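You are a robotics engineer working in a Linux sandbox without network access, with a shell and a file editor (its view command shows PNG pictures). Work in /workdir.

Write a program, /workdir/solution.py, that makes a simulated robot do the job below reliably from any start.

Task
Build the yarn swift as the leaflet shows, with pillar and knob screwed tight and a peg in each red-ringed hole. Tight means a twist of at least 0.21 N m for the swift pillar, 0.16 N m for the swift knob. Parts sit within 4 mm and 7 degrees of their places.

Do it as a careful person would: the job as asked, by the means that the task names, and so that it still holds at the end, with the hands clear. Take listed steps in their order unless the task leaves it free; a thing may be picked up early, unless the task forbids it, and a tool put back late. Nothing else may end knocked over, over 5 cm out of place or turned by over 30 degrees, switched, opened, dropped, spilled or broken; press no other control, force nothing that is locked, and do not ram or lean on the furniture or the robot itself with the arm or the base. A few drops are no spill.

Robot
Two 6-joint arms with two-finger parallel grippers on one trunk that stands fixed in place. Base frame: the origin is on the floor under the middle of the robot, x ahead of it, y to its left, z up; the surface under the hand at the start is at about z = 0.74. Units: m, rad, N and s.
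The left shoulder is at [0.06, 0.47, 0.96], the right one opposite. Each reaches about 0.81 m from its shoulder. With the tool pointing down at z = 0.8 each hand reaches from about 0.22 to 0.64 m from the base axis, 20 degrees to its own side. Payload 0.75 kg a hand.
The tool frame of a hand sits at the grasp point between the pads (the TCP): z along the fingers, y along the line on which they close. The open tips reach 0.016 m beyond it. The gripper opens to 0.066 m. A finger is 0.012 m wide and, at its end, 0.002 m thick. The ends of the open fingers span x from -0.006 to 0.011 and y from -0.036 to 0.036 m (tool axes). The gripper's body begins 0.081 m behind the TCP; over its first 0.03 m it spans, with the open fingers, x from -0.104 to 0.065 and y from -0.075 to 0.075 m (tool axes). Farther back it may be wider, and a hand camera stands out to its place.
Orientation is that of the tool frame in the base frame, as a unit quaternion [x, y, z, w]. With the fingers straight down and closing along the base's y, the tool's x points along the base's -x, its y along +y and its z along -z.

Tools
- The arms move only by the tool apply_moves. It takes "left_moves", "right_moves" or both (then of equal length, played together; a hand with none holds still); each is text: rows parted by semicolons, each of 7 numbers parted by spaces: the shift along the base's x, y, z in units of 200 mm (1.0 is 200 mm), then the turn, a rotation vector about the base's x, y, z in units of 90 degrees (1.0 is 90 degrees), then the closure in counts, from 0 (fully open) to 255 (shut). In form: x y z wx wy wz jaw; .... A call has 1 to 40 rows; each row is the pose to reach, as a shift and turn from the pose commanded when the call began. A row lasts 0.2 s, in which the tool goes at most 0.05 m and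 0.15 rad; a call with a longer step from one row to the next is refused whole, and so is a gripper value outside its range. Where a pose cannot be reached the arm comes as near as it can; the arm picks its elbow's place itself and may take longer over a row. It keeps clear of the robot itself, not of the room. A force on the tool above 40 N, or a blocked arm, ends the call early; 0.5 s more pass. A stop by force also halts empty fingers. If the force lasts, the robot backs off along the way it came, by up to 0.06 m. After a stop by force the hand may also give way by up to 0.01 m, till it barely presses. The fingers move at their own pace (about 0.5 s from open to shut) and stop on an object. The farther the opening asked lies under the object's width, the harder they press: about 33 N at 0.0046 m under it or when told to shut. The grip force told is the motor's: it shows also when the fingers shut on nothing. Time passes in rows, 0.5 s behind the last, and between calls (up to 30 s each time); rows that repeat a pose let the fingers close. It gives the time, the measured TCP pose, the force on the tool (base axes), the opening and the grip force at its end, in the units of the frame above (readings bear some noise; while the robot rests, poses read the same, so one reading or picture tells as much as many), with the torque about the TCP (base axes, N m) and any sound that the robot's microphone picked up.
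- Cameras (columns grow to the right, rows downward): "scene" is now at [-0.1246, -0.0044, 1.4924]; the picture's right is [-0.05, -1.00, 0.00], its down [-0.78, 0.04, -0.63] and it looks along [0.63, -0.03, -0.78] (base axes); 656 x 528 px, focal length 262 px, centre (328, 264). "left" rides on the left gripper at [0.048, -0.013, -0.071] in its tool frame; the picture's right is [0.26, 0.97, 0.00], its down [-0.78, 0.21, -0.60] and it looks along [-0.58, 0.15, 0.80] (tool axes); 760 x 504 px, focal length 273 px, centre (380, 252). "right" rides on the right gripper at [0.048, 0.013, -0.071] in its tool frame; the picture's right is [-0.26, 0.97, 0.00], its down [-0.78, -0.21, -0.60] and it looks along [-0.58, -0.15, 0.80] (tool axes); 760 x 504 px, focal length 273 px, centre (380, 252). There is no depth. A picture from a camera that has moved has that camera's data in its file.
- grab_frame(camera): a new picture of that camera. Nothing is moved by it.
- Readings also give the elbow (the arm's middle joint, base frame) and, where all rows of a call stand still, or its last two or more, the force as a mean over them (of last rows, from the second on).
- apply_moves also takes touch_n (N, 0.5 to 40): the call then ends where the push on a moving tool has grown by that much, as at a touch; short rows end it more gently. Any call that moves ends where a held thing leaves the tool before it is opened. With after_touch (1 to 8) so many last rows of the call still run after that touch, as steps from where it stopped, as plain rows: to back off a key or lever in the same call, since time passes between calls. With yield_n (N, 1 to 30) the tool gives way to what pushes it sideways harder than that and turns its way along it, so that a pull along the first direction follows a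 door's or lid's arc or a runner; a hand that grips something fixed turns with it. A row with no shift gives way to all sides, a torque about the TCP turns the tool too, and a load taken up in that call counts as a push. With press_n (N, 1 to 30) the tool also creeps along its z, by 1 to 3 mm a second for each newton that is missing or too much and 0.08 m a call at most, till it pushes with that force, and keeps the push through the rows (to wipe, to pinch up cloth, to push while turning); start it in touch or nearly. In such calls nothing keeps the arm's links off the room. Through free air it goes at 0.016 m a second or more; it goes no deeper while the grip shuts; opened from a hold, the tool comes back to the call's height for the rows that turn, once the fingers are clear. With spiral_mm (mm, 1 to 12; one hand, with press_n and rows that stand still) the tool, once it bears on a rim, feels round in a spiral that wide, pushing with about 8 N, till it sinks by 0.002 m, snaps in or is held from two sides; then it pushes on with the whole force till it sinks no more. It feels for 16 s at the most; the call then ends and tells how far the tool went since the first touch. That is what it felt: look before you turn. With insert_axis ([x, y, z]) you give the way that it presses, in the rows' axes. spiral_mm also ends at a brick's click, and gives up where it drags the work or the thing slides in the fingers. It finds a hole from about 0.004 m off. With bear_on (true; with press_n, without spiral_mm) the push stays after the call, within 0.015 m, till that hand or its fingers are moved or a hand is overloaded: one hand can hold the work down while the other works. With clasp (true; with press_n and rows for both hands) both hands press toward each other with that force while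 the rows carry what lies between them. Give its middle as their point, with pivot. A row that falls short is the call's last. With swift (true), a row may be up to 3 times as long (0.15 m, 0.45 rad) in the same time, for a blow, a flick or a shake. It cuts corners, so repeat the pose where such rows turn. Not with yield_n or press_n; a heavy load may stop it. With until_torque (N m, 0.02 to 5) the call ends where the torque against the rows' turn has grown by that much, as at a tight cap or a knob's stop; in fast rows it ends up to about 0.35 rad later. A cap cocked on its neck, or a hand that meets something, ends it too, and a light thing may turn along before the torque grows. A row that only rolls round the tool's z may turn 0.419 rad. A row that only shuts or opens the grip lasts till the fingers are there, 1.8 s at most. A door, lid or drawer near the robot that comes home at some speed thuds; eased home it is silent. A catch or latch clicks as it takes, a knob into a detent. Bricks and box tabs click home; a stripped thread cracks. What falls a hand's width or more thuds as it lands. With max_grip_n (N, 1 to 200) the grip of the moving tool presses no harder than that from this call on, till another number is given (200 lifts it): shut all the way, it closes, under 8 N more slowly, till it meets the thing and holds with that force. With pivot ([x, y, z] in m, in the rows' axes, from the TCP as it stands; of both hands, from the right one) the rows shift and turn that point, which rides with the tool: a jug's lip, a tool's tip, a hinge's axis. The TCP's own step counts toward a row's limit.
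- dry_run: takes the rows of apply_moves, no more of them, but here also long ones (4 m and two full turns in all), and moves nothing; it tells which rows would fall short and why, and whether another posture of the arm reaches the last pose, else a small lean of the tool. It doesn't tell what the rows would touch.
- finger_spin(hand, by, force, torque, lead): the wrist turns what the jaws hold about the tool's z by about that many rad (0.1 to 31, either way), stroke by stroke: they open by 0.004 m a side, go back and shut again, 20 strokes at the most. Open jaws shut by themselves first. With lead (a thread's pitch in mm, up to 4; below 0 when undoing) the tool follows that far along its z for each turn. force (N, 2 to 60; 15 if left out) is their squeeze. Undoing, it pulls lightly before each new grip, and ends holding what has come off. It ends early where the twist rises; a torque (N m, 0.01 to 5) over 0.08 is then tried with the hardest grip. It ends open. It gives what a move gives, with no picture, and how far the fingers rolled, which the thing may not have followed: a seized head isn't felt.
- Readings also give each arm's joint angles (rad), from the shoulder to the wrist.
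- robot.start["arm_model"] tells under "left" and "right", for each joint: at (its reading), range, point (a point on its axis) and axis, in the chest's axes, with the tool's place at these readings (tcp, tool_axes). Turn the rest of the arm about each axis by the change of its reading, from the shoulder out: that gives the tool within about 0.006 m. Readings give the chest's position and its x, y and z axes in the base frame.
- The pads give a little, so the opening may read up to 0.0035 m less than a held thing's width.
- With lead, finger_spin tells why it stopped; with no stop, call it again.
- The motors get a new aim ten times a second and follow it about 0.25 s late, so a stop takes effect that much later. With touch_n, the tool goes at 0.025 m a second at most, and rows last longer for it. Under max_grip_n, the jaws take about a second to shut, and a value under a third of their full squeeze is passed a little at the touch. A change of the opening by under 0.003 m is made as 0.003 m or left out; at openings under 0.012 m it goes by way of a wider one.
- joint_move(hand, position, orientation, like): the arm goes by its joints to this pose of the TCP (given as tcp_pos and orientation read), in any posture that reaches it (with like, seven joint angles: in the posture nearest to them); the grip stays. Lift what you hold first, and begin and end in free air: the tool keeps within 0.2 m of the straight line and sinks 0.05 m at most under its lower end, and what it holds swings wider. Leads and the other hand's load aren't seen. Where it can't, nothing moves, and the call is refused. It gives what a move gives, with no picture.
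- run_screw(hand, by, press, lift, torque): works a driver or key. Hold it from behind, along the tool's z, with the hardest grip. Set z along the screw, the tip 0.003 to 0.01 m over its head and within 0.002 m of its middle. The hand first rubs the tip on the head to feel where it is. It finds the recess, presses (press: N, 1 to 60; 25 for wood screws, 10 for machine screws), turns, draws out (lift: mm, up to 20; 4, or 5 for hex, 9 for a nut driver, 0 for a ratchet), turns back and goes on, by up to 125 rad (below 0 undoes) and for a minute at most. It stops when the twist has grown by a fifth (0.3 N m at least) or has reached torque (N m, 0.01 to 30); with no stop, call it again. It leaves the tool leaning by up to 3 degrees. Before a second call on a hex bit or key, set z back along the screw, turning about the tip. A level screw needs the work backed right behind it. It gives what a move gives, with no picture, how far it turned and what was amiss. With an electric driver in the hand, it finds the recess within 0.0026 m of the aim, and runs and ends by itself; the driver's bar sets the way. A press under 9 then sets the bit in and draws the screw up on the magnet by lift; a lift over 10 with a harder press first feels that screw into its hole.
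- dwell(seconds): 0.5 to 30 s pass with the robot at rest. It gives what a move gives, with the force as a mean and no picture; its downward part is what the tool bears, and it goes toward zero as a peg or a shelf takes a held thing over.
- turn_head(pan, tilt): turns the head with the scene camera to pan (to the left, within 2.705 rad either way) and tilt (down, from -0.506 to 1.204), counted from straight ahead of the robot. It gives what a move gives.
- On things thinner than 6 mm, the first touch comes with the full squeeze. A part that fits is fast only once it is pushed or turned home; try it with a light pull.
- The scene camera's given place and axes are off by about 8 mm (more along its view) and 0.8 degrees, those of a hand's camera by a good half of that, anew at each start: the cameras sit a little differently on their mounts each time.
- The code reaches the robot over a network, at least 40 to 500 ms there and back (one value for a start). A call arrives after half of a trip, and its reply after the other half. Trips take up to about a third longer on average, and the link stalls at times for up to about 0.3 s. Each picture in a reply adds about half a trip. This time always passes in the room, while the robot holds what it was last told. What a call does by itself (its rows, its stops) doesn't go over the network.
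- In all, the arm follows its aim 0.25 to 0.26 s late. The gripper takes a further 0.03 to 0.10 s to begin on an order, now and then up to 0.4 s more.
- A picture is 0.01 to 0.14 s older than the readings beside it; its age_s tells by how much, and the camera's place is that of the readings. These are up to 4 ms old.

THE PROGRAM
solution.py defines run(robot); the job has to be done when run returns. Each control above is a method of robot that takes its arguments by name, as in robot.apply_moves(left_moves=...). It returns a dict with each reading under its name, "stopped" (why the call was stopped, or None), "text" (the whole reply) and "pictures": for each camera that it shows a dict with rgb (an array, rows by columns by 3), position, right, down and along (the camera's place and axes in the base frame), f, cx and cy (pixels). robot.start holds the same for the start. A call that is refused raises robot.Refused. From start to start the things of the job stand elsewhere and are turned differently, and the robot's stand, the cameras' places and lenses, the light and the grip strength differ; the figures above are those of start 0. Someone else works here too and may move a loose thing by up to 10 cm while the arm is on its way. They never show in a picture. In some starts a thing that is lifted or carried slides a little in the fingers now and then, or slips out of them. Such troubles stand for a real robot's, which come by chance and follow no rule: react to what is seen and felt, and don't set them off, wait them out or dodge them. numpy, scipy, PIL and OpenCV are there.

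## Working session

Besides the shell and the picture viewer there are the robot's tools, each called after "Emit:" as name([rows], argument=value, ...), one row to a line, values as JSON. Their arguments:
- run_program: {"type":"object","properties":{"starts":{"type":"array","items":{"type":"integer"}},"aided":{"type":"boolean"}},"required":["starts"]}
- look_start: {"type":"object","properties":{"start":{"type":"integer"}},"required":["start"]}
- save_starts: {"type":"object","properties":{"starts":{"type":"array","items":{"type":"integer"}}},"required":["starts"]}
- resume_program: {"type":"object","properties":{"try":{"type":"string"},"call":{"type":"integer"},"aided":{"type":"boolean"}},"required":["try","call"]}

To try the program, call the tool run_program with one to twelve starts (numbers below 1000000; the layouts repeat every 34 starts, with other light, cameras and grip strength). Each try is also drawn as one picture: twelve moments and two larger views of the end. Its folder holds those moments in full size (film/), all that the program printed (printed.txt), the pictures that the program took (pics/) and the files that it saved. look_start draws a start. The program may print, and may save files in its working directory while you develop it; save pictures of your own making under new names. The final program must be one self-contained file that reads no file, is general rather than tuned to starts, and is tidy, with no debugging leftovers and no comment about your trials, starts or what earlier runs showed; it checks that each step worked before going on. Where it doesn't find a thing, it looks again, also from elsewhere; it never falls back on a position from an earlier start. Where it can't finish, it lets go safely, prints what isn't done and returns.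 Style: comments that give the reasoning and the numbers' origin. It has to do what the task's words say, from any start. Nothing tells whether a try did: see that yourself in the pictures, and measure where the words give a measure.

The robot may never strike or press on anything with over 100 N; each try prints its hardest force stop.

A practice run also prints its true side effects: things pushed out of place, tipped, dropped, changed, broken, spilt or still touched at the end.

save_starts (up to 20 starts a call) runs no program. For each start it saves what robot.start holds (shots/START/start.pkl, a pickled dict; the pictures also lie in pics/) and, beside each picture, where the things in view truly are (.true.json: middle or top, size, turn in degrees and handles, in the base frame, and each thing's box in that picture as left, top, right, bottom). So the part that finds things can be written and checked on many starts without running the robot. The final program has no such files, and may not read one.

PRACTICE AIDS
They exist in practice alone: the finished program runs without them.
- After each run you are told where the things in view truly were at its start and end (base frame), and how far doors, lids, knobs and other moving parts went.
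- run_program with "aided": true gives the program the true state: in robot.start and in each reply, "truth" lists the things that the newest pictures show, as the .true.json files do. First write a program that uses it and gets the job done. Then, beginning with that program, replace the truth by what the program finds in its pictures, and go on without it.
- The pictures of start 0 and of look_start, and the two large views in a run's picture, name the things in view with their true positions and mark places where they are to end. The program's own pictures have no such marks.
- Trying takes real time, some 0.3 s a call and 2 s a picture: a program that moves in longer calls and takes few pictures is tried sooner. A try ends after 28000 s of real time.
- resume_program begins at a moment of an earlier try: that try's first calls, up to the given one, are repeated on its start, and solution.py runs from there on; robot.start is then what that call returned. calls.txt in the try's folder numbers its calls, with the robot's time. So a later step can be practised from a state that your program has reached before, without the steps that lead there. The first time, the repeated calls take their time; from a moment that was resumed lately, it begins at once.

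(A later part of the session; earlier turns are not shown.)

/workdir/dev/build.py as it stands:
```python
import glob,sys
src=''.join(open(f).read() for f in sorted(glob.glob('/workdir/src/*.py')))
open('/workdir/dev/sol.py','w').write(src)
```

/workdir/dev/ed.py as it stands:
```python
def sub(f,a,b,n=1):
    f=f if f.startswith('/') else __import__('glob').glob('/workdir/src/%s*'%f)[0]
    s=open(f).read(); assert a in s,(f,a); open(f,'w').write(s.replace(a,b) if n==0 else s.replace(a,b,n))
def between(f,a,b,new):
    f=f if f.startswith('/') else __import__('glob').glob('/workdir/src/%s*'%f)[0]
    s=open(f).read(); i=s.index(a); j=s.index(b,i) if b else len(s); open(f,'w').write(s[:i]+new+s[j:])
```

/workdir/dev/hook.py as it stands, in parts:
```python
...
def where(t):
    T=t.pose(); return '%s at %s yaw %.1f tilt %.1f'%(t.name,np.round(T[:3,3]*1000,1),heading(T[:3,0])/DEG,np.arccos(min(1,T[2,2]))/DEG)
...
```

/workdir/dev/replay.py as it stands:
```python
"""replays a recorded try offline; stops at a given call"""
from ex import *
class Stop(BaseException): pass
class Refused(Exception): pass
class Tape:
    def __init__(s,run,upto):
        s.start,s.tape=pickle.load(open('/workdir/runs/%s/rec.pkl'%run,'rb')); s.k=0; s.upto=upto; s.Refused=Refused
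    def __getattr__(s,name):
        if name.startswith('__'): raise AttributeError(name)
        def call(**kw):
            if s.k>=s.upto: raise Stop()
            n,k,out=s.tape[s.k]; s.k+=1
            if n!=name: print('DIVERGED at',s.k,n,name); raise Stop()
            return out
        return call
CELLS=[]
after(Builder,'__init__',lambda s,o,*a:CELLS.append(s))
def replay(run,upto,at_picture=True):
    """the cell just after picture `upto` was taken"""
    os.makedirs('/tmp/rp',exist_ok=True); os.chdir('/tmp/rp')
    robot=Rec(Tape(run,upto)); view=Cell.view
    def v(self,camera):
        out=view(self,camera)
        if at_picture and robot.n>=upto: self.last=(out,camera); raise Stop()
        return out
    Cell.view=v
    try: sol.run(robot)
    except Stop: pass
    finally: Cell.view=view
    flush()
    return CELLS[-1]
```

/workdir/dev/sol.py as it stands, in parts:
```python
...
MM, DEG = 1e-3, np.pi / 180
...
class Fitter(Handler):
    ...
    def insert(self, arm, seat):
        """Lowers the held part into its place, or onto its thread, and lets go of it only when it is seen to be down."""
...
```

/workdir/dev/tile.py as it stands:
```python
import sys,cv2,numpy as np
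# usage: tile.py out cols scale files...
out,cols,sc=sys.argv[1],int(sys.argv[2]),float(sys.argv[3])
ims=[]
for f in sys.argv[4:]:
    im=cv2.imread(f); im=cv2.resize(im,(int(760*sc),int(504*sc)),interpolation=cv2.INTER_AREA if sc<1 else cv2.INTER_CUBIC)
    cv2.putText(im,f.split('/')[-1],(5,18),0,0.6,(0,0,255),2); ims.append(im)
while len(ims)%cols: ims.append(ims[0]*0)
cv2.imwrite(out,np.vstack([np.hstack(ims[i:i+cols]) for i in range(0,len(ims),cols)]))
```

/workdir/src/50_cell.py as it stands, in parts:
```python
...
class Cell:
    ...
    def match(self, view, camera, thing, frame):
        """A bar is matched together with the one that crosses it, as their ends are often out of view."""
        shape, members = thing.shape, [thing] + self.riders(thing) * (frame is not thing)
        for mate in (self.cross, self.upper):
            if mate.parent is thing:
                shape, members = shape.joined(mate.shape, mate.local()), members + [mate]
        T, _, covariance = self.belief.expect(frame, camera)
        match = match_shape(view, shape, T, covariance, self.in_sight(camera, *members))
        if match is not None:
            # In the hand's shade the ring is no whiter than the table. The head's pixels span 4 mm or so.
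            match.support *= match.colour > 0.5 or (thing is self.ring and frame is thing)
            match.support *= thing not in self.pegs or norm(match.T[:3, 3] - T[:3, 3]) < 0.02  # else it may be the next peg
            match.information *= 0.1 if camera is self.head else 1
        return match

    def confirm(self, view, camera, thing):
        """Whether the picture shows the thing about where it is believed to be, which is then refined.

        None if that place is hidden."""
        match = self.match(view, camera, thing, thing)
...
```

View /workdir/dev/t.png

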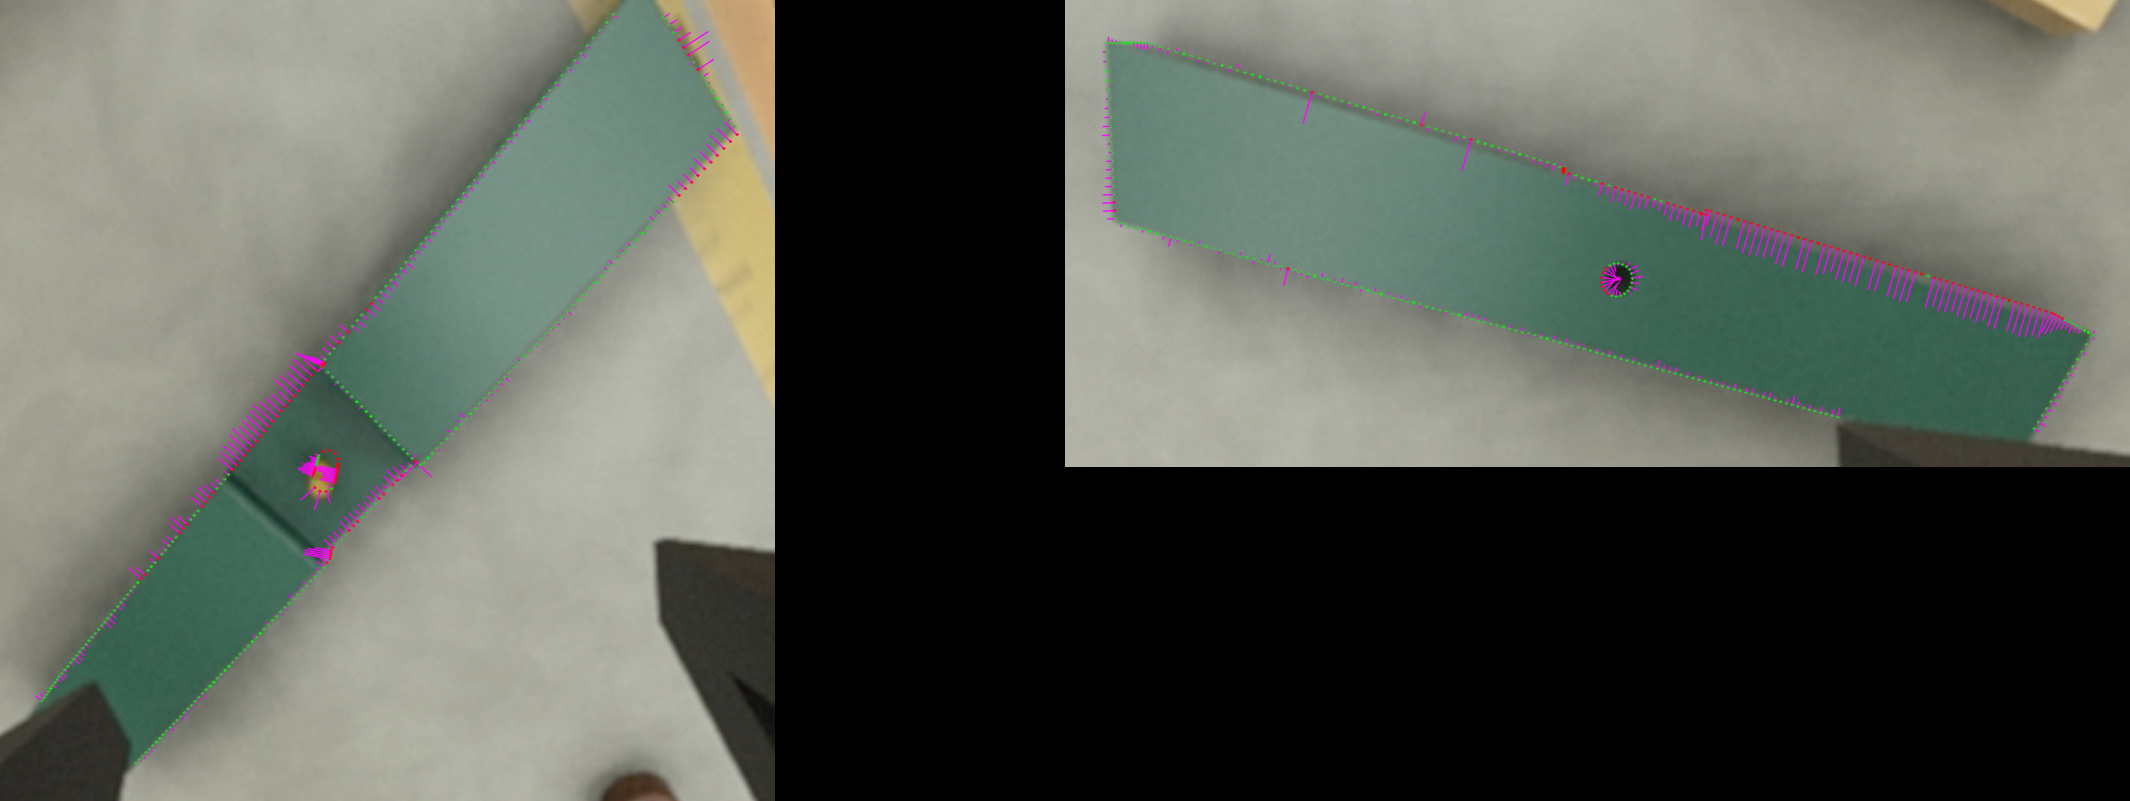

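```bash
cd /workdir; export OMP_NUM_THREADS=1; cat > /tmp/e.py <<'EOF'
import sys; sys.path.insert(0,'/workdir/dev')
from ed import *
sub('50','''            match.information *= 0.1 if camera is self.head else 1
''','''            match.information *= 0.1 if camera is self.head else 1
            if shape is thing.shape and not thing.round:
                # The sides of a single bar are glossy and narrow, so its roll is not trusted to less than 2 degrees.
                roll = np.r_[0.02 * Y, X]
                told = match.information @ roll
                match.information -= np.outer(told, told) / (roll @ told + (2 * DEG) ** -2)
''')
EOF
python3 /tmp/e.py; python3 dev/build.py; cat > dev/t33.py <<'EOF'
from replay import *
c=replay(sys.argv[1],int(sys.argv[2]),False)
for t in c.things: print(where(t))
for a in c.arms: print(a.name,c.belief.x[a.offset]*1000)
EOF
python3 dev/t33.py 031_start6 21
```

```text
   look 5 H ?leaflet 99/97/80 z1.2 d10.2 | ?foot 98/88/94 z0.4 d3.4 | ?cross 99/95/99 z0.4 d4.4 | ?lower 88/83/87 z0.4 d3.6 | upper 89/84/88 z0.2 d1.4 | ?block 89/86/96 z0.3 d3.7 | ?pillar 75/72/51 z0.8 d4.7 | ?knob 100/94/96 z0.4 d2.7 | ?ring 81/77/98 z0.5 d2.5
>> find #5 t=6 studded foot
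   look 8 r foot 74/69/99 z2.3 d16.1 | ?foot 80/76/99 z2.8 d38.4 | lower 99/98/93 z4.0 d13.6 | **upper 100/0/70 z0.1 d0.1 | knob 100/97/99 z1.3 d4.8
>> find #8 t=13 cross foot
   look 11 r cross 82/76/98 z2.7 d6.2 | upper 95/93/99 z0.6 d1.5
>> find #11 t=18 lower arm
   look 14 r lower 80/76/77 z1.9 d2.1 | **?lower 48/12/84 z0.9 d0.9 | upper 78/72/92 z1.6 d1.4 | cross 91/91/99 z2.1 d1.3 | foot 87/79/98 z2.2 d1.5
>> find #14 t=23 upper arm
   look 17 r upper 74/64/77 z1.3 d1.2 | **?upper 61/17/79 z3.9 d6.5 | lower 93/89/78 z1.5 d0.7 | cross 90/68/97 z1.5 d0.7 | foot 93/85/97 z1.5 d0.7
>> find #17 t=27 peg block
   look 21 l block 78/59/96 z1.6 d14.6 | ?block 71/59/89 z1.5 d15.2 | p2 73/62/91 z1.5 d0.8 | p3 80/67/91 z3.3 d2.5 | p1 88/85/92 z0.7 d0.5 | p4 94/88/93 z3.3 d2.1 | **pillar 38/32/57 z2.3 d13.7 | knob 90/87/97 z2.9 d17.7
>> find #21 t=34 pillar
leaflet at [720.9  83.5 740. ] yaw -101.7 tilt 0.0
studded foot at [ 473.8 -135.2  739.7] yaw 6.6 tilt 0.1
cross foot at [ 609.2 -459.7  739.8] yaw -171.0 tilt 0.1
lower arm at [ 566.4 -284.1  740.3] yaw -3.4 tilt 0.0
upper arm at [ 521.2 -367.   740.2] yaw -177.2 tilt 0.0
peg block at [594.9 266.8 740. ] yaw -89.0 tilt 0.0
pillar at [475.8 128.7 755. ] yaw 27.7 tilt 88.8
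knob at [467.8  35.8 740. ] yaw 116.9 tilt 0.0
bearing ring at [478.8 400.4 740. ] yaw 57.4 tilt 0.0
peg 1 at [593.8 341.9 744.1] yaw -89.0 tilt 0.2
peg 2 at [594.7 292.  744. ] yaw -89.0 tilt 1.2
peg 3 at [594.9 240.9 744. ] yaw -89.0 tilt 1.7
peg 4 at [595.6 190.8 744.2] yaw -89.0 tilt 2.5
left [-19.91 -10.3   12.53  26.69   9.49 -95.44]
right [-11.08  -6.64   5.59  24.07  34.98   2.01]
```

Emit:
run_program(starts=[6])

```text
start 6: the program ran to its end; ended at 962 s after 663 calls; force stops 0; side effects: none; picture: runs/032_start6/film.png
truly, at the start (base frame, m): studded swift foot middle [0.482, -0.136, 0.757], turned 7.0 degrees; cross foot middle [0.618, -0.458, 0.751], turned 9.0 degrees; bearing ring middle [0.481, 0.394, 0.744], turned -143.0 degrees; swift arm middle [0.575, -0.283, 0.749], turned -3.0 degrees; swift arm middle [0.53, -0.366, 0.749], turned 3.0 degrees; yarn peg middle [0.592, 0.335, 0.793], turned -88.0 degrees; yarn peg middle [0.594, 0.285, 0.793], turned -88.0 degrees; yarn peg middle [0.595, 0.235, 0.793], turned -88.0 degrees; yarn peg middle [0.597, 0.185, 0.793], turned -88.0 degrees; swift pillar middle [0.485, 0.129, 0.756], turned 23.0 degrees; swift knob middle [0.474, 0.033, 0.752], turned -158.0 degrees
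truly, at the end (base frame, m): studded swift foot middle [0.454, -0.089, 0.757], turned -105.0 degrees; cross foot middle [0.454, -0.089, 0.751], turned -15.0 degrees; swift arm middle [0.454, -0.089, 0.83], turned -60.0 degrees; swift arm middle [0.454, -0.089, 0.83], turned 31.0 degrees; yarn peg middle [0.592, 0.335, 0.793], turned -88.0 degrees; yarn peg middle [0.594, 0.285, 0.793], turned -88.0 degrees; yarn peg middle [0.595, 0.235, 0.793], turned -88.0 degrees; yarn peg middle [0.597, 0.185, 0.793], turned -88.0 degrees; swift pillar middle [0.454, -0.089, 0.807], turned 82.0 degrees; swift knob middle [0.391, 0.116, 0.752], turned 71.0 degrees
Trouble: the left camera does not show the studded foot where it should be.
Trouble: the left camera does not show the studded foot where it should be.
Trouble: the left camera does not show the studded foot where it should be.
Trouble: the left camera does not show the studded foot where it should be.
Trouble: the left camera does not show the studded foot where it should be.
Trouble: the left camera does not show the studded foot where it should be.
Trouble: the left camera does not show the studded foot where it should be.
Trouble: the left camera does not show the studded foot where it should be.
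Not done: the knob screwed tight, the arms set to their angle, the pegs put in, the arms' angle checked.
```

```bash
cd /workdir; cut -c1-330 runs/032_start6/log.txt | head -150
```

```text
   look 5 H ?leaflet 99/97/80 z1.3 d8.5 | ?foot 99/93/94 z0.5 d5.3 | ?cross 99/95/99 z0.5 d6.7 | ?lower 90/86/86 z0.3 d1.8 | upper 92/89/87 z0.2 d1.3 | ?block 91/87/95 z0.8 d3.5 | ?pillar 94/80/55 z2.2 d14.3 | ?knob 100/94/99 z0.4 d2.5 | ?ring 89/84/97 z0.7 d3.6
>> find #5 t=6 studded foot
   look 8 r foot 90/67/98 z1.4 d13.5 | lower 97/95/92 z0.9 d2.7 | knob 98/95/93 z0.6 d2.1
>> find #8 t=13 cross foot
   look 11 r cross 92/83/99 z1.7 d5.9 | upper 100/98/92 z1.2 d0.9
>> find #11 t=17 lower arm
   look 14 r lower 94/85/76 z2.3 d2.8 | upper 99/96/95 z1.6 d1.5 | cross 95/94/99 z2.1 d1.4 | foot 83/77/97 z2.7 d2.0
>> find #14 t=21 upper arm
   look 17 r upper 95/93/75 z1.5 d1.2 | lower 94/90/76 z0.6 d0.1 | cross 94/65/99 z1.6 d0.8 | foot 99/97/95 z1.5 d0.8
>> find #17 t=24 peg block
   look 21 l block 97/97/98 z1.0 d7.4 | p4 96/90/97 z1.6 d1.1 | p3 93/90/96 z1.6 d0.7 | p2 97/95/96 z1.5 d0.7 | p1 94/93/92 z1.3 d0.7 | pillar 73/65/88 z1.3 d6.4 | **knob 51/52/91 z1.3 d5.9
>> find #21 t=30 pillar
   look 24 l pillar 81/75/98 z1.9 d2.0 | block 100/99/99 z3.2 d3.4 | **foot 59/0/99 z1.2 d2.7 | p1 91/76/90 z2.3 d1.5 | p2 95/54/83 z0.2 d0.1 | p3 98/93/92 z1.3 d0.6 | p4 100/97/95 z1.1 d0.5 | knob 82/78/98 z2.2 d6.7
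>> find #24 t=33 knob
   look 27 l knob 93/86/99 z1.2 d1.4 | foot 89/91/95 z2.6 d4.0 | block 93/85/99 z1.9 d1.8 | pillar 86/81/98 z0.9 d0.4 | p1 91/86/99 z1.4 d0.5
>> find #27 t=36 bearing ring
   look 30 l ring 89/89/74 z2.7 d9.3 | block 92/78/98 z2.1 d3.0 | p4 100/93/95 z1.6 d0.8 | **pillar 75/43/87 z0.1 d0.0
   site [ 0.46 -0.08] 79 foot studded foot at [ 477.6 -136.7  739.7] yaw 6.6 tilt 0.1
>> clasp #30 t=40 left knob grip(lean 20 at [-2.  0. 22.])
   look 33 l foot 98/95/99 z2.7 d3.7 | block 96/91/99 z2.1 d2.4 | pillar 86/83/93 z2.2 d1.0 | p1 100/87/98 z0.2 d0.1 | knob 93/89/98 z2.2 d0.8
   look 35 l foot 100/95/99 z1.9 d1.4 | pillar 81/79/70 z1.2 d0.4 | block 99/82/99 z1.2 d0.5 | knob 95/93/98 z2.1 d0.8
   shut 26.2 miss [-0.6  0.5 -1.1  2.3  6.5  1.3]
   look 39 l foot 94/92/99 z0.7 d0.5 | block 95/86/99 z1.0 d0.4 | pillar 78/69/88 z1.2 d0.4 | knob 100/98/96 z2.1 d2.0
>> put_away #39 t=63 left
>> put_down #39 t=63 left T[397. 139. 740.] z[0. 0. 1.]
   look 42 l pillar 100/90/95 z0.9 d1.2 | foot 95/85/81 z0.2 d0.2 | **knob 79/79/92 z5.1 d1.2 | knob 95/86/92 z0.7 d2.0
   look 47 l foot 100/90/90 z0.5 d0.5 | pillar 97/75/96 z0.3 d0.2 | knob 91/84/89 z1.0 d1.0
>> clasp #47 t=77 right studded foot grip(lean 0 at [34.  0. 22.])
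   look 51 r foot 93/79/99 z1.4 d1.7 | lower 97/94/83 z2.3 d0.8 | upper 90/68/86 z1.2 d0.5 | cross 75/62/59 z0.9 d0.5
   look 53 r foot 90/70/99 z1.2 d0.4 | lower 86/80/91 z1.7 d0.5 | **upper 84/25/63 z1.4 d0.5
   shut 35.3 miss [ 0.5  0.5  0.8  2.6 -0.5 -1.5]
   look 59 r foot 82/56/99 z0.5 d0.4 | lower 97/95/87 z1.3 d0.4 | **upper 81/45/80 z1.0 d0.4 | cross 88/72/86 z0.2 d0.1
>> put_down #59 t=95 right T[462. -76. 740.] z[0. 0. 1.]
   look 61 r foot 80/77/96 z1.1 d0.2 | lower 93/89/68 z0.7 d1.0 | upper 96/93/78 z0.4 d0.2
   look 66 r foot 76/57/99 z1.6 d1.8 | lower 96/94/74 z0.9 d0.5 | upper 95/86/77 z0.7 d0.3
>> clasp #66 t=106 right cross foot grip(lean 0 at [-30.   0.  22.])
   look 69 r upper 97/80/83 z1.3 d1.0 | cross 98/94/99 z0.9 d0.4 | **lower 97/0/54 z0.2 d0.1
   look 71 r upper 100/86/81 z1.1 d0.3 | cross 99/94/99 z0.8 d0.2 | **lower 0/0/19 z0.3 d0.1
   shut 35.3 miss [-0.7  0.1  0.5 -1.1  1.2 -4.9]
   look 75 r cross 97/84/98 z0.5 d0.2 | upper 97/94/84 z0.8 d0.5 | **lower 99/11/62 z0.4 d0.2
>> insert #75 t=120 right seat(studded foot [463. -76. 740.])
   look 78 r cross 93/72/98 z0.4 d0.1 | foot 99/96/99 z2.3 d1.2 | lower 92/86/86 z2.1 d1.0 | upper 94/90/77 z0.8 d0.4
   look 80 r cross 92/73/98 z0.3 d0.1 | foot 98/98/99 z2.3 d0.4 | lower 92/87/87 z1.1 d0.3 | **upper 93/42/84 z0.2 d0.1
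   lined up #86 [ 0.7  0.2  0.4  0.2 -1.8  0.2]
   sunk #90 1.2 F [0.2, 0.9, 2.8]
   look 91 r foot 86/92/98 z2.7 d2.7 | cross 95/71/98 z3.1 d0.2 | lower 93/78/84 z0.2 d0.1
   look 95 r foot 83/81/99 z1.4 d1.0 | cross 98/92/99 z1.2 d0.2 | lower 94/88/84 z1.1 d0.4 | upper 93/89/82 z0.6 d0.2
   inserted [('cross', np.float64(-0.2))]
== checkpoint 95 t=148
Done: the feet crossed.
   look 97 H leaflet 99/97/79 z0.6 d1.5 | foot 96/94/97 z1.6 d2.2 | lower 80/75/85 z0.4 d0.4 | upper 90/86/86 z0.6 d0.3 | block 91/82/96 z0.7 d1.9 | **pillar 0/84/47 z0.2 d0.4 | knob 100/93/99 z0.6 d0.8 | ring 86/75/97 z0.2 d0.4
>> find #97 t=150 pillar
   look 100 l pillar 83/77/97 z1.0 d0.9 | foot 94/91/98 z1.8 d1.1 | **cross 94/30/99 z0.9 d0.4 | block 98/97/99 z1.7 d1.0 | p1 93/65/98 z1.0 d0.4 | p2 95/54/87 z0.2 d0.1 | p3 95/92/95 z0.9 d0.3 | p4 100/97/96 z1.1 d0.4 | knob 89/83/100 z1.3 d0.6
>> clasp #100 t=155 left pillar grip(lean 55 at [-5.  0. 31.])
   look 103 l block 85/69/99 z1.3 d2.1 | foot 100/90/99 z0.9 d0.7 | cross 100/92/99 z0.3 d0.1 | pillar 86/77/99 z2.3 d0.9 | knob 85/75/94 z0.9 d0.3
   look 105 l block 98/95/88 z1.4 d0.8 | pillar 83/74/98 z1.0 d0.3 | **knob 74/41/90 z0.9 d0.3
   shut 28.4 miss [ 0.1 -0.5  0.8  2.7 -0.9 -4.5]
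   look 109 l pillar 96/95/86 z0.5 d0.5 | block 100/99/97 z1.1 d0.5 | foot 100/91/100 z1.2 d0.6 | cross 100/92/99 z0.7 d0.3
>> insert #109 t=168 left seat(studded foot [463. -74. 762.])
   look 113 l foot 90/84/91 z3.2 d3.1 | cross 98/94/99 z1.1 d0.3 | pillar 86/84/71 z0.7 d0.1 | lower 94/89/91 z1.3 d0.5
   look 115 l foot 82/78/92 z0.9 d0.3 | cross 97/90/99 z1.0 d0.3 | pillar 90/88/70 z0.7 d0.0 | lower 92/82/89 z1.3 d0.5 | upper 75/65/89 z0.6 d0.2
   lined up #120 [ 0.1  0.2  0.5  0.2 -1.7 -1.3]
   sunk #122 4.9 F [1.5, -0.1, 1.8]
   look 123 l foot 81/70/90 z2.4 d1.9 | cross 98/83/99 z1.7 d0.3 | pillar 82/77/61 z0.7 d0.1 | lower 83/71/82 z1.3 d0.6 | upper 80/68/90 z0.2 d0.1
   look 127 l foot 91/75/98 z2.8 d2.3 | cross 98/94/98 z1.9 d0.5 | lower 91/89/87 z2.4 d1.2 | pillar 81/78/92 z2.3 d1.1
   inserted [('cross', np.float64(-22.2)), ('pillar', np.float64(4.6))]
   look 139 r foot 85/77/78 z2.2 d2.3 | cross 97/92/99 z1.6 d0.5 | lower 94/89/65 z3.0 d2.0 | pillar 79/75/74 z2.5 d0.9 | knob 72/61/90 z2.7 d1.9
   regrip #142 right h 4.23 w 30.4 idle 6 yaw 79.2
   stroke False 7 5 7 8
   look 155 r foot 88/81/76 z1.7 d2.5 | cross 96/90/99 z0.5 d0.1 | **lower 72/31/60 z0.7 d0.6 | pillar 77/66/72 z1.1 d0.5 | knob 95/87/78 z1.1 d1.0
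   regrip #157 right h 2.94 w 30.4 idle 8 yaw 78.4
   stroke False 7 9 10 9
   look 170 r foot 86/79/76 z2.7 d4.1 | cross 97/88/99 z0.5 d0.1 | **lower 68/31/65 z1.6 d1.6 | pillar 77/69/72 z0.9 d0.3
   regrip #172 right h 1.77 w 30.4 idle 5 yaw 77.4
   stroke False 13 6 12 10 6 10 8 12 13
   look 190 r foot 85/81/79 z2.9 d4.5 | cross 88/85/99 z0.5 d0.1 | lower 78/63/54 z1.0 d1.1 | pillar 79/74/74 z0.8 d0.4
   regrip #192 right h 1.04 w 30.5 idle 9 yaw 76.6
   stroke False 10 7 13 8 9 8 6 13 8 11 12 8 7 8 8 9 8 9 11 10 9
   look 222 r foot 89/83/80 z3.0 d4.1 | cross 93/87/99 z0.7 d0.1 | lower 85/82/52 z0.9 d0.9 | pillar 77/66/76 z0.7 d0.2
   regrip #224 right h 0.09 w 30.5 idle 4 yaw 76.2
   stroke True 13 10 11 10 9 10 6 13 15 13 21
   tighten True 17 20 27 32 33 38 39
   look 269 r foot 80/56/91 z2.5 d5.2 | cross 71/68/99 z0.3 d0.1 | lower 94/91/88 z2.6 d2.5 | upper 97/92/88 z1.2 d0.5 | pillar 71/67/90 z1.4 d0.7 | knob 67/60/98 z2.7 d2.1
== checkpoint 269 t=385
Done: the pillar screwed tight.
   look 272 H leaflet 99/97/79 z0.6 d1.2 | foot 95/90/88 z0.8 d0.8 | lower 79/75/85 z0.5 d0.4 | upper 91/87/86 z0.4 d0.1 | block 93/82/98 z0.8 d1.2 | knob 100/93/99 z0.3 d0.3 | ring 83/75/98 z0.1 d0.3
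>> clasp #272 t=389 left bearing ring grip(lean 35 at [-6.  0. 19.])
   look 275 l block 97/94/71 z2.3 d3.1 | p3 94/79/90 z0.8 d0.5 | p2 76/50/93 z1.2 d0.5 | **p1 100/47/98 z1.4 d0.7 | ring 75/74/62 z2.5 d1.3 | **knob 39/17/71 z0.9 d0.5
   look 277 l block 99/93/62 z1.0 d0.5 | p3 100/70/91 z0.3 d0.1 | ring 72/70/58 z1.2 d0.4 | **knob 0/37/42 z0.6 d0.3
   shut 32.6 miss [-0.5  0.5  0.7 -1.1  2.5  4.6]
   look 281 l block 98/96/61 z0.9 d0.5 | p4 100/81/73 z1.1 d0.6 | p3 90/75/91 z0.3 d0.1 | **p2 70/44/91 z0.9 d0.2 | ring 100/98/52 z0.4 d0.4 | **p1 100/42/96 z1.2 d0.6
>> insert #281 t=402 left seat(pillar [449. -90. 813.])
   look 284 l foot 85/74/89 z1.4 d2.1 | cross 83/79/84 z0.8 d0.2 | lower 88/78/85 z0.8 d0.3 | pillar 80/80/91 z0.4 d0.2 | ring 89/82/35 z0.7 d0.2
   look 286 l foot 87/81/87 z1.1 d0.4 | cross 86/83/84 z0.9 d0.2 | lower 85/73/81 z0.8 d0.4 | pillar 80/79/92 z0.2 d0.0 | ring 88/77/32 z0.4 d0.1
   lined up #292 [ 0.7 -0.2  0.1 -2.3 -1.2  0.8]
   sunk #295 27.3 F [-0.8, 0.9, 5.7]
   sunk #300 1.1 F [0.2, 0.7, 3.4]
   look 301 l foot 91/83/92 z1.0 d1.4 | cross 94/89/86 z0.6 d0.2 | lower 89/81/87 z1.1 d0.8 | pillar 81/79/91 z2.0 d0.5 | upper 93/81/95 z0.6 d0.1 | ring 67/70/15 z0.7 d0.1
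   look 305 l foot 81/75/85 z0.4 d0.4 | cross 81/77/81 z0.5 d0.1 | lower 89/78/87 z0.6 d0.2 | pillar 65/69/80 z0.3 d0.1 | ring 99/98/59 z1.4 d1.1
   inserted [('ring', np.float64(0.8))]
== checkpoint 305 t=441
Done: the ring put on.
   look 309 H leaflet 100/98/79 z0.6 d1.1 | foot 93/87/90 z0.5 d0.5 | lower 77/73/84 z0.6 d0.5 | upper 93/88/87 z0.3 d0.1 | block 93/82/98 z0.6 d0.8 | knob 100/93/99 z0.2 d0.2
>> clasp #309 t=446 right lower arm grip(lean 0 at [34.  0. 22.])
   look 312 r lower 99/98/90 z2.1 d1.8 | upper 95/93/81 z1.4 d0.6
   look 314 r lower 99/99/92 z2.7 d1.3 | upper 92/83/83 z1.8 d0.5
   shut 29.3 miss [-0.4 -0.1 -0.1  0.7  0.7 -0.9]
   look 320 r lower 95/83/92 z0.3 d0.1 | upper 99/98/80 z0.6 d0.3
>> insert #320 t=461 right seat(pillar [449. -91. 822.])
   look 323 r lower 96/90/89 z0.7 d0.2 | foot 99/97/99 z0.4 d0.3 | cross 98/96/99 z0.5 d0.2 | upper 89/65/73 z0.7 d0.4 | ring 100/94/99 z0.9 d0.4
   look 325 r lower 97/93/89 z0.6 d0.1 | foot 97/96/99 z1.2 d0.6 | cross 98/96/99 z0.9 d0.2 | upper 92/84/86 z0.8 d0.4
   lined up #331 [ 0.5 -0.1 -0.   0.5 -0.8  2.3]
   sunk #335 0.7 F [1.6, 0.8, 1.3]
   look 336 r lower 97/96/89 z0.6 d0.1 | foot 96/93/99 z0.8 d0.2 | cross 97/95/99 z0.9 d0.2 | upper 93/76/77 z0.8 d0.5 | pillar 85/81/99 z0.5 d0.2 | ring 100/95/0 z0.6 d0.2
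   look 340 r lower 98/95/84 z1.0 d1.3 | foot 96/95/99 z1.6 d0.8 | cross 95/94/99 z0.7 d0.2 | upper 95/90/89 z1.0 d0.7 | **pillar 56/42/99 z0.7 d0.2 | ring 100/92/0 z0.2 d0.1
   inserted [('lower', np.float64(0.8)), ('ring', np.float64(-8.2))]
== checkpoint 340 t=489
Done: the lower arm put on.
   look 342 H leaflet 99/97/80 z0.6 d0.9 | foot 94/88/79 z0.4 d0.4 | upper 93/88/86 z0.3 d0.0 | block 95/87/96 z0.5 d0.7 | knob 100/93/99 z0.2 d0.2
>> clasp #342 t=492 right upper arm grip(lean 0 at [34.  0. 22.])
   look 345 r upper 99/97/91 z2.0 d1.6
   look 347 r upper 100/98/92 z1.9 d0.9
   shut 29.3 miss [ 0.7 -0.5  1.6 -2.7 -3.  -1. ]
   look 351 r upper 91/77/91 z0.7 d0.6
>> insert #351 t=505 right seat(lower arm [450. -91. 822.])
   look 354 r upper 88/78/93 z0.9 d0.2 | lower 95/94/73 z2.2 d1.6 | foot 98/97/99 z1.0 d0.3 | cross 100/90/99 z0.3 d0.1 | knob 77/56/97 z1.0 d0.8
   look 356 r upper 95/94/92 z0.7 d0.2 | lower 97/96/74 z1.2 d0.5 | foot 100/98/99 z1.0 d0.3 | cross 100/93/99 z0.3 d0.1 | **knob 50/24/95 z0.8 d0.4
   lined up #362 [ 0.7  0.5  4.1  1.4 -2.1 -0.4]
   sunk #366 1.5 F [0.0, -0.7, 2.3]
   look 367 r **upper 43/26/82 z1.8 d0.4 | lower 99/97/76 z1.1 d0.6 | foot 100/98/98 z1.0 d0.3 | cross 100/80/98 z0.3 d0.1 | pillar 89/85/100 z0.9 d0.2 | upper 94/83/94 z0.5 d1.6
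   look 370 r upper 89/79/94 z0.7 d0.2 | lower 95/94/74 z3.8 d1.4 | foot 99/98/99 z2.4 d0.9 | cross 97/94/99 z0.7 d0.2 | **knob 61/46/97 z1.2 d0.9
   look 372 r upper 92/79/93 z0.3 d0.1 | lower 99/98/77 z1.7 d0.8 | foot 100/98/99 z2.5 d0.8 | cross 100/95/99 z0.8 d0.2 | **knob 51/21/93 z1.2 d0.9
   lined up #378 [ 0.8  0.6 -0.3  2.  -3.8 -3.4]
   sunk #382 0.3 F [3.0, 2.8, 4.7]
   look 383 r upper 98/96/92 z0.4 d0.1 | lower 96/86/82 z3.3 d0.6 | foot 100/98/98 z3.1 d1.0 | cross 100/85/97 z1.0 d0.2 | pillar 77/64/100 z0.3 d0.1
   look 387 r lower 91/85/81 z0.9 d0.5 | upper 99/96/92 z1.0 d0.5 | foot 98/97/99 z1.0 d0.3 | cross 99/96/99 z0.7 d0.2 | **pillar 62/49/100 z0.1 d0.0 | knob 75/60/97 z1.8 d1.7
   inserted [('upper', np.float64(0.5))]
== checkpoint 387 t=554
Done: the upper arm put on.
   look 389 H leaflet 99/97/80 z0.6 d1.0 | foot 95/90/74 z0.4 d0.3 | block 93/82/96 z0.6 d0.8 | knob 100/93/99 z0.2 d0.2
>> clasp #389 t=557 left knob grip(lean 35 at [-6.  0. 22.])
   look 392 l foot 96/90/92 z1.2 d1.1 | cross 97/92/93 z1.1 d0.7 | knob 95/91/93 z1.0 d0.6
   look 394 l foot 96/89/94 z0.8 d0.4 | cross 94/88/95 z0.9 d0.1 | knob 93/84/88 z1.6 d0.6
   shut 26.2 miss [-1.   0.7  0.6  5.5  5.   1.7]
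   look 398 l foot 96/91/92 z0.7 d0.3 | cross 98/92/94 z0.7 d0.3 | knob 82/76/66 z1.5 d1.2
>> insert #398 t=570 left seat(pillar [450. -91. 841.])
   look 402 l upper 99/97/88 z2.4 d2.4 | lower 97/95/89 z0.5 d0.1 | pillar 82/77/100 z1.1 d0.3 | knob 68/59/61 z1.7 d0.5
Trouble: the left camera does not show the studded foot where it should be.
>> free_hands #402 t=576 
>> put_away #404 t=580 left
```

```bash
cd /workdir; cut -c1-260 runs/032_start6/log.txt | sed -n '150,215p'; R=runs/032_start6/ov; python3 dev/tile.py dev/t.png 2 0.8 $R/402.jpg $R/367.jpg $R/127.jpg $R/272.jpg; ls -la --time-style=full-iso runs/032_start6 runs/032_start6/ov | head -40
```

```text
>> put_away #404 t=580 left
>> put_down #404 t=580 left T[590.  95. 740.] z[0. 0. 1.]
   look 407 l block 99/97/95 z0.8 d0.8 | p1 100/98/97 z0.8 d0.4 | p2 80/72/97 z1.9 d0.6 | p3 91/86/92 z1.7 d0.6 | **knob 0/11/44 z0.8 d0.2 | knob 86/83/61 z0.5 d2.6
   look 412 l block 99/97/96 z0.5 d0.2 | p1 100/99/99 z1.3 d0.5 | p2 89/91/96 z1.6 d0.4 | p3 100/92/93 z1.4 d0.3 | knob 99/97/99 z2.7 d2.3
   look 416 H leaflet 98/96/79 z0.5 d0.8 | foot 93/87/73 z0.6 d0.5 | block 93/87/97 z0.6 d0.7 | knob 100/94/95 z0.2 d0.2
>> find #416 t=598 studded foot
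   look 420 r foot 88/77/91 z1.3 d0.7 | upper 97/96/93 z1.7 d0.7 | lower 96/90/91 z0.6 d0.1 | **cross 73/0/87 z0.1 d0.0 | pillar 84/76/75 z0.8 d0.2
>> clasp #420 t=603 left knob grip(lean 35 at [-6.  0. 22.])
   look 426 l block 98/96/96 z0.6 d0.6 | p1 100/98/97 z1.1 d0.5 | p2 95/92/97 z1.0 d0.4 | p3 100/92/93 z0.9 d0.3 | knob 100/98/99 z1.6 d0.7
   look 428 l block 99/98/95 z1.5 d0.8 | p1 100/97/99 z0.7 d0.2 | p2 94/88/95 z0.8 d0.3 | knob 96/95/94 z1.3 d0.5
   shut 26.2 miss [-0.4 -0.7  0.5 -0.   1.  -3. ]
   look 433 l block 99/98/96 z0.9 d0.6 | p1 100/98/99 z1.1 d0.4 | p2 100/97/95 z0.9 d0.3 | p3 100/92/95 z1.0 d0.2 | knob 84/81/55 z1.2 d0.4
>> insert #433 t=622 left seat(pillar [450. -91. 841.])
   look 436 l upper 99/98/91 z1.9 d2.2 | lower 97/95/90 z0.5 d0.1 | **cross 0/0/48 z0.5 d0.1 | pillar 83/76/100 z1.0 d0.3 | knob 77/80/67 z0.6 d0.3
Trouble: the left camera does not show the studded foot where it should be.
>> free_hands #436 t=626 
>> put_away #438 t=630 left
>> put_down #438 t=630 left T[598.  86. 740.] z[0. 0. 1.]
   look 441 l block 100/98/95 z1.2 d0.9 | p1 100/98/99 z1.6 d0.6 | p2 96/93/90 z1.1 d0.3 | knob 84/81/56 z0.4 d0.1
   look 446 l upper 100/59/91 z0.7 d0.6 | block 98/97/91 z2.0 d1.0 | p1 100/99/98 z1.6 d0.5 | p2 85/87/90 z0.8 d0.2 | knob 100/98/99 z2.4 d1.5
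   look 450 H leaflet 98/96/79 z0.5 d0.6 | foot 92/85/72 z0.3 d0.3 | block 93/82/97 z0.5 d0.7 | knob 100/92/97 z0.1 d0.1
>> find #450 t=648 studded foot
   look 454 r foot 89/73/91 z1.3 d1.2 | upper 96/95/92 z1.3 d0.5 | lower 93/89/92 z0.4 d0.1 | **cross 71/0/86 z0.2 d0.0 | pillar 84/75/82 z0.8 d0.2
>> clasp #454 t=653 left knob grip(lean 35 at [-6.  0. 22.])
   look 460 l block 98/97/93 z0.8 d0.8 | p1 100/99/96 z1.4 d0.5 | p2 100/95/86 z0.7 d0.2 | knob 100/98/99 z1.6 d0.8
   look 462 l block 98/95/92 z1.4 d0.8 | p1 100/98/97 z1.1 d0.4 | knob 100/98/94 z1.3 d0.4
   shut 26.2 miss [ 0.9  0.1  0.4  1.6 -1.3  0.5]
   look 467 l block 99/98/94 z0.7 d0.5 | p1 100/98/97 z1.3 d0.5 | p2 100/95/79 z0.6 d0.2 | knob 80/66/54 z1.2 d0.6
>> insert #467 t=672 left seat(pillar [450. -91. 841.])
   look 470 l upper 100/98/86 z1.4 d1.5 | lower 98/98/88 z0.5 d0.1 | **foot 62/13/64 z0.9 d0.3 | **cross 8/0/55 z0.2 d0.1 | pillar 86/80/100 z0.8 d0.2 | knob 77/73/69 z0.8 d0.3 | **foot 66/17/87 z0.6 d3.0
Trouble: the left camera does not show the studded foot where it should be.
>> free_hands #470 t=676 
>> put_away #472 t=680 left
>> put_down #472 t=680 left T[588.  90. 740.] z[0. 0. 1.]
   look 475 l block 99/97/96 z0.9 d0.9 | p1 100/98/99 z1.2 d0.5 | p2 100/96/89 z0.9 d0.3 | knob 76/63/56 z0.2 d0.1
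   look 480 l block 99/97/97 z0.8 d0.7 | p1 100/99/99 z1.1 d0.4 | p2 100/97/88 z0.6 d0.2 | knob 100/98/99 z2.0 d1.3
   look 484 H leaflet 98/96/79 z0.7 d9.3 | foot 92/83/70 z0.2 d3.0 | block 92/78/97 z0.3 d1.3 | knob 100/92/97 z0.1 d2.1
>> find #484 t=698 studded foot
   look 488 r foot 75/71/77 z1.0 d13.8 | upper 96/96/92 z1.5 d1.0 | lower 97/92/91 z0.4 d0.1 | **cross 81/0/80 z0.2 d0.0 | pillar 81/72/76 z0.8 d0.2
>> find #488 t=703 peg block
   look 493 l block 92/93/96 z0.9 d12.3 | p4 97/91/95 z2.2 d0.6 | p3 92/87/98 z1.5 d0.4 | p2 94/90/96 z1.1 d0.3 | p1 83/74/94 z2.7 d0.9
>> find #493 t=710 knob
   look 496 l knob 96/90/99 z1.5 d4.1 | **upper 98/0/95 z1.9 d10.8 | **lower 100/0/95 z1.9 d10.8 | block 97/97/98 z2.3 d4.4 | foot 94/91/98 z1.6 d3.9 | cross 100/56/98 z0.6 d0.3 | p1 90/86/99 z1.4 d0.7 | p2 96/94/95 z1.7 d0.5 | p3 80/76/92 z1.8 d0.5 | pillar 1
>> clasp #496 t=714 left knob grip(lean 35 at [-6.  0. 22.])
   look 500 l block 99/98/97 z1.0 d0.9 | p1 98/98/98 z1.3 d0.5 | p2 97/95/90 z0.8 d0.3 | knob 100/98/99 z1.7 d1.1
   look 502 l block 99/97/96 z0.9 d0.4 | p1 100/98/95 z0.6 d0.2 | p2 100/94/89 z0.3 d0.1 | knob 100/98/95 z1.2 d0.4
   shut 26.2 miss [-1.3  1.3 -0.5  7.3  4.  -1.8]
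   look 506 l block 99/97/96 z0.5 d0.3 | p1 100/99/98 z1.2 d0.4 | p2 100/96/88 z0.5 d0.2 | knob 83/73/56 z2.1 d1.8
>> insert #506 t=728 left seat(pillar [449. -93. 841.])
   look 509 l upper 97/94/91 z2.5 d2.8 | lower 99/97/92 z0.5 d0.1 | **cross 9/0/52 z0.4 d0.1 | pillar 81/75/100 z0.7 d0.2 | knob 81/77/67 z0.3 d0.1
Trouble: the left camera does not show the studded foot where it should be.
>> free_hands #509 t=731 
>> put_away #511 t=736 left
>> put_down #511 t=736 left T[594.  88. 740.] z[0. 0. 1.]
   look 514 l block 99/98/95 z1.1 d1.6 | p1 100/98/99 z1.0 d0.4 | p2 100/97/95 z0.8 d0.3 | knob 83/73/56 z0.3 d0.1
   look 519 l upper 100/61/91 z1.0 d1.0 | block 99/98/93 z1.9 d1.0 | p1 100/99/99 z0.9 d0.3 | p2 94/93/93 z0.5 d0.2 | knob 100/98/99 z1.8 d1.2
   look 523 H leaflet 99/97/79 z0.6 d3.0 | foot 93/85/72 z0.5 d0.7 | block 93/82/97 z0.9 d2.3 | knob 100/94/97 z0.2 d0.3
>> find #523 t=753 studded foot
   look 527 r foot 92/83/94 z0.3 d0.2 | upper 98/96/92 z1.0 d0.4 | lower 94/91/92 z0.4 d0.1 | **cross 80/0/86 z0.2 d0.0 | pillar 86/78/78 z0.8 d0.2
>> clasp #527 t=758 left knob grip(lean 35 at [-6.  0. 22.])
   look 533 l block 99/98/95 z0.8 d0.7 | p1 100/98/98 z1.1 d0.4 | p2 94/94/96 z0.8 d0.3 | knob 100/98/99 z1.0 d0.5
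   look 535 l block 99/98/93 z1.4 d0.7 | p1 100/97/96 z0.4 d0.1 | p2 100/95/98 z0.7 d0.2 | knob 100/99/91 z0.8 d0.3
   shut 26.3 miss [-0.8  2.7 -0.6  9.4  5.1  3.5]
   look 539 l block 99/98/94 z1.1 d0.7 | p1 100/98/97 z1.1 d0.4 | p2 96/94/91 z0.8 d0.3 | knob 88/85/56 z1.7 d1.5
>> insert #539 t=776 left seat(pillar [450. -92. 841.])
   look 542 l upper 96/95/87 z1.5 d1.8 | lower 96/94/88 z0.3 d0.1 | **foot 54/10/56 z0.8 d0.2 | **cross 8/0/52 z0.2 d0.1 | pillar 90/85/99 z0.8 d0.2 | knob 80/80/70 z0.7 d0.1 | foot 65/52/79 z1.0 d5.0
runs/032_start6:
total 161700
drwxr-xr-x  5 agent agent      4096 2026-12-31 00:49:06.526901536 +0000 .
drwxr-xr-x 43 agent agent      4096 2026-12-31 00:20:47.502829874 +0000 ..
-rw-r--r--  1 agent agent     15146 1970-01-01 00:00:00.000000000 +0000 calls.txt
-rw-r--r--  1 agent agent    813550 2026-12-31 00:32:10.817558489 +0000 cp269.pkl
-rw-r--r--  1 agent agent    813563 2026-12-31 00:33:54.546863070 +0000 cp305.pkl
-rw-r--r--  1 agent agent    813550 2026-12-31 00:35:14.201119536 +0000 cp340.pkl
-rw-r--r--  1 agent agent    813550 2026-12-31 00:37:16.063307088 +0000 cp387.pkl
-rw-r--r--  1 agent agent    812906 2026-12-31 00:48:05.336145604 +0000 cp651.pkl
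-rw-r--r--  1 agent agent    813547 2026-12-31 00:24:38.588412810 +0000 cp95.pkl
drwxr-xr-x  2 agent agent      4096 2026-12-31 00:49:06.374901529 +0000 film
-rw-r--r--  1 agent agent   1180442 1970-01-01 00:00:00.000000000 +0000 film.png
-rw-r--r--  1 agent agent     24417 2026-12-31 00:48:41.018900460 +0000 log.txt
drwxr-xr-x  2 agent agent      4096 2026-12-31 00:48:35.394900223 +0000 ov
drwxr-xr-x  2 agent agent     12288 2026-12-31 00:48:35.141824223 +0000 pics
-rw-r--r--  1 agent agent       713 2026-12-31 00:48:41.018900460 +0000 printed.txt
-rw-r--r--  1 agent agent 159421071 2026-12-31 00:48:41.250900470 +0000 rec.pkl
-rw-r--r--  1 agent agent        92 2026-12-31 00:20:47.509254530 +0000 solution.py

runs/032_start6/ov:
total 9980
drwxr-xr-x 2 agent agent  4096 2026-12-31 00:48:35.394900223 +0000 .
drwxr-xr-x 5 agent agent  4096 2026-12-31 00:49:06.526901536 +0000 ..
-rw-r--r-- 1 agent agent 98585 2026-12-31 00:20:59.121468085 +0000 005.jpg
-rw-r--r-- 1 agent agent 83688 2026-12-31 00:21:07.034830698 +0000 008.jpg
-rw-r--r-- 1 agent agent 68812 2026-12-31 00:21:12.105196062 +0000 011.jpg
-rw-r--r-- 1 agent agent 86303 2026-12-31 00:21:18.044727480 +0000 014.jpg
-rw-r--r-- 1 agent agent 84177 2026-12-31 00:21:21.796127844 +0000 017.jpg
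-rw-r--r-- 1 agent agent 74935 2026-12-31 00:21:29.578831649 +0000 021.jpg
-rw-r--r-- 1 agent agent 72792 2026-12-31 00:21:35.478831897 +0000 024.jpg
-rw-r--r-- 1 agent agent 78267 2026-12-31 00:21:39.706967324 +0000 027.jpg
-rw-r--r-- 1 agent agent 58588 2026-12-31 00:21:55.746832752 +0000 030.jpg
-rw-r--r-- 1 agent agent 62220 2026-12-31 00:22:09.970833352 +0000 033.jpg
-rw-r--r-- 1 agent agent 57551 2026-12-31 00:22:13.443961085 +0000 035.jpg
-rw-r--r-- 1 agent agent 58593 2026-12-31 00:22:24.712955455 +0000 039.jpg
-rw-r--r-- 1 agent agent 57340 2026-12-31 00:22:36.136501796 +0000 042.jpg
-rw-r--r-- 1 agent agent 58918 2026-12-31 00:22:51.014835083 +0000 047.jpg
-rw-r--r-- 1 agent agent 73127 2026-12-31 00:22:58.181608724 +0000 051.jpg
-rw-r--r-- 1 agent agent 66417 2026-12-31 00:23:00.938835502 +0000 053.jpg
```

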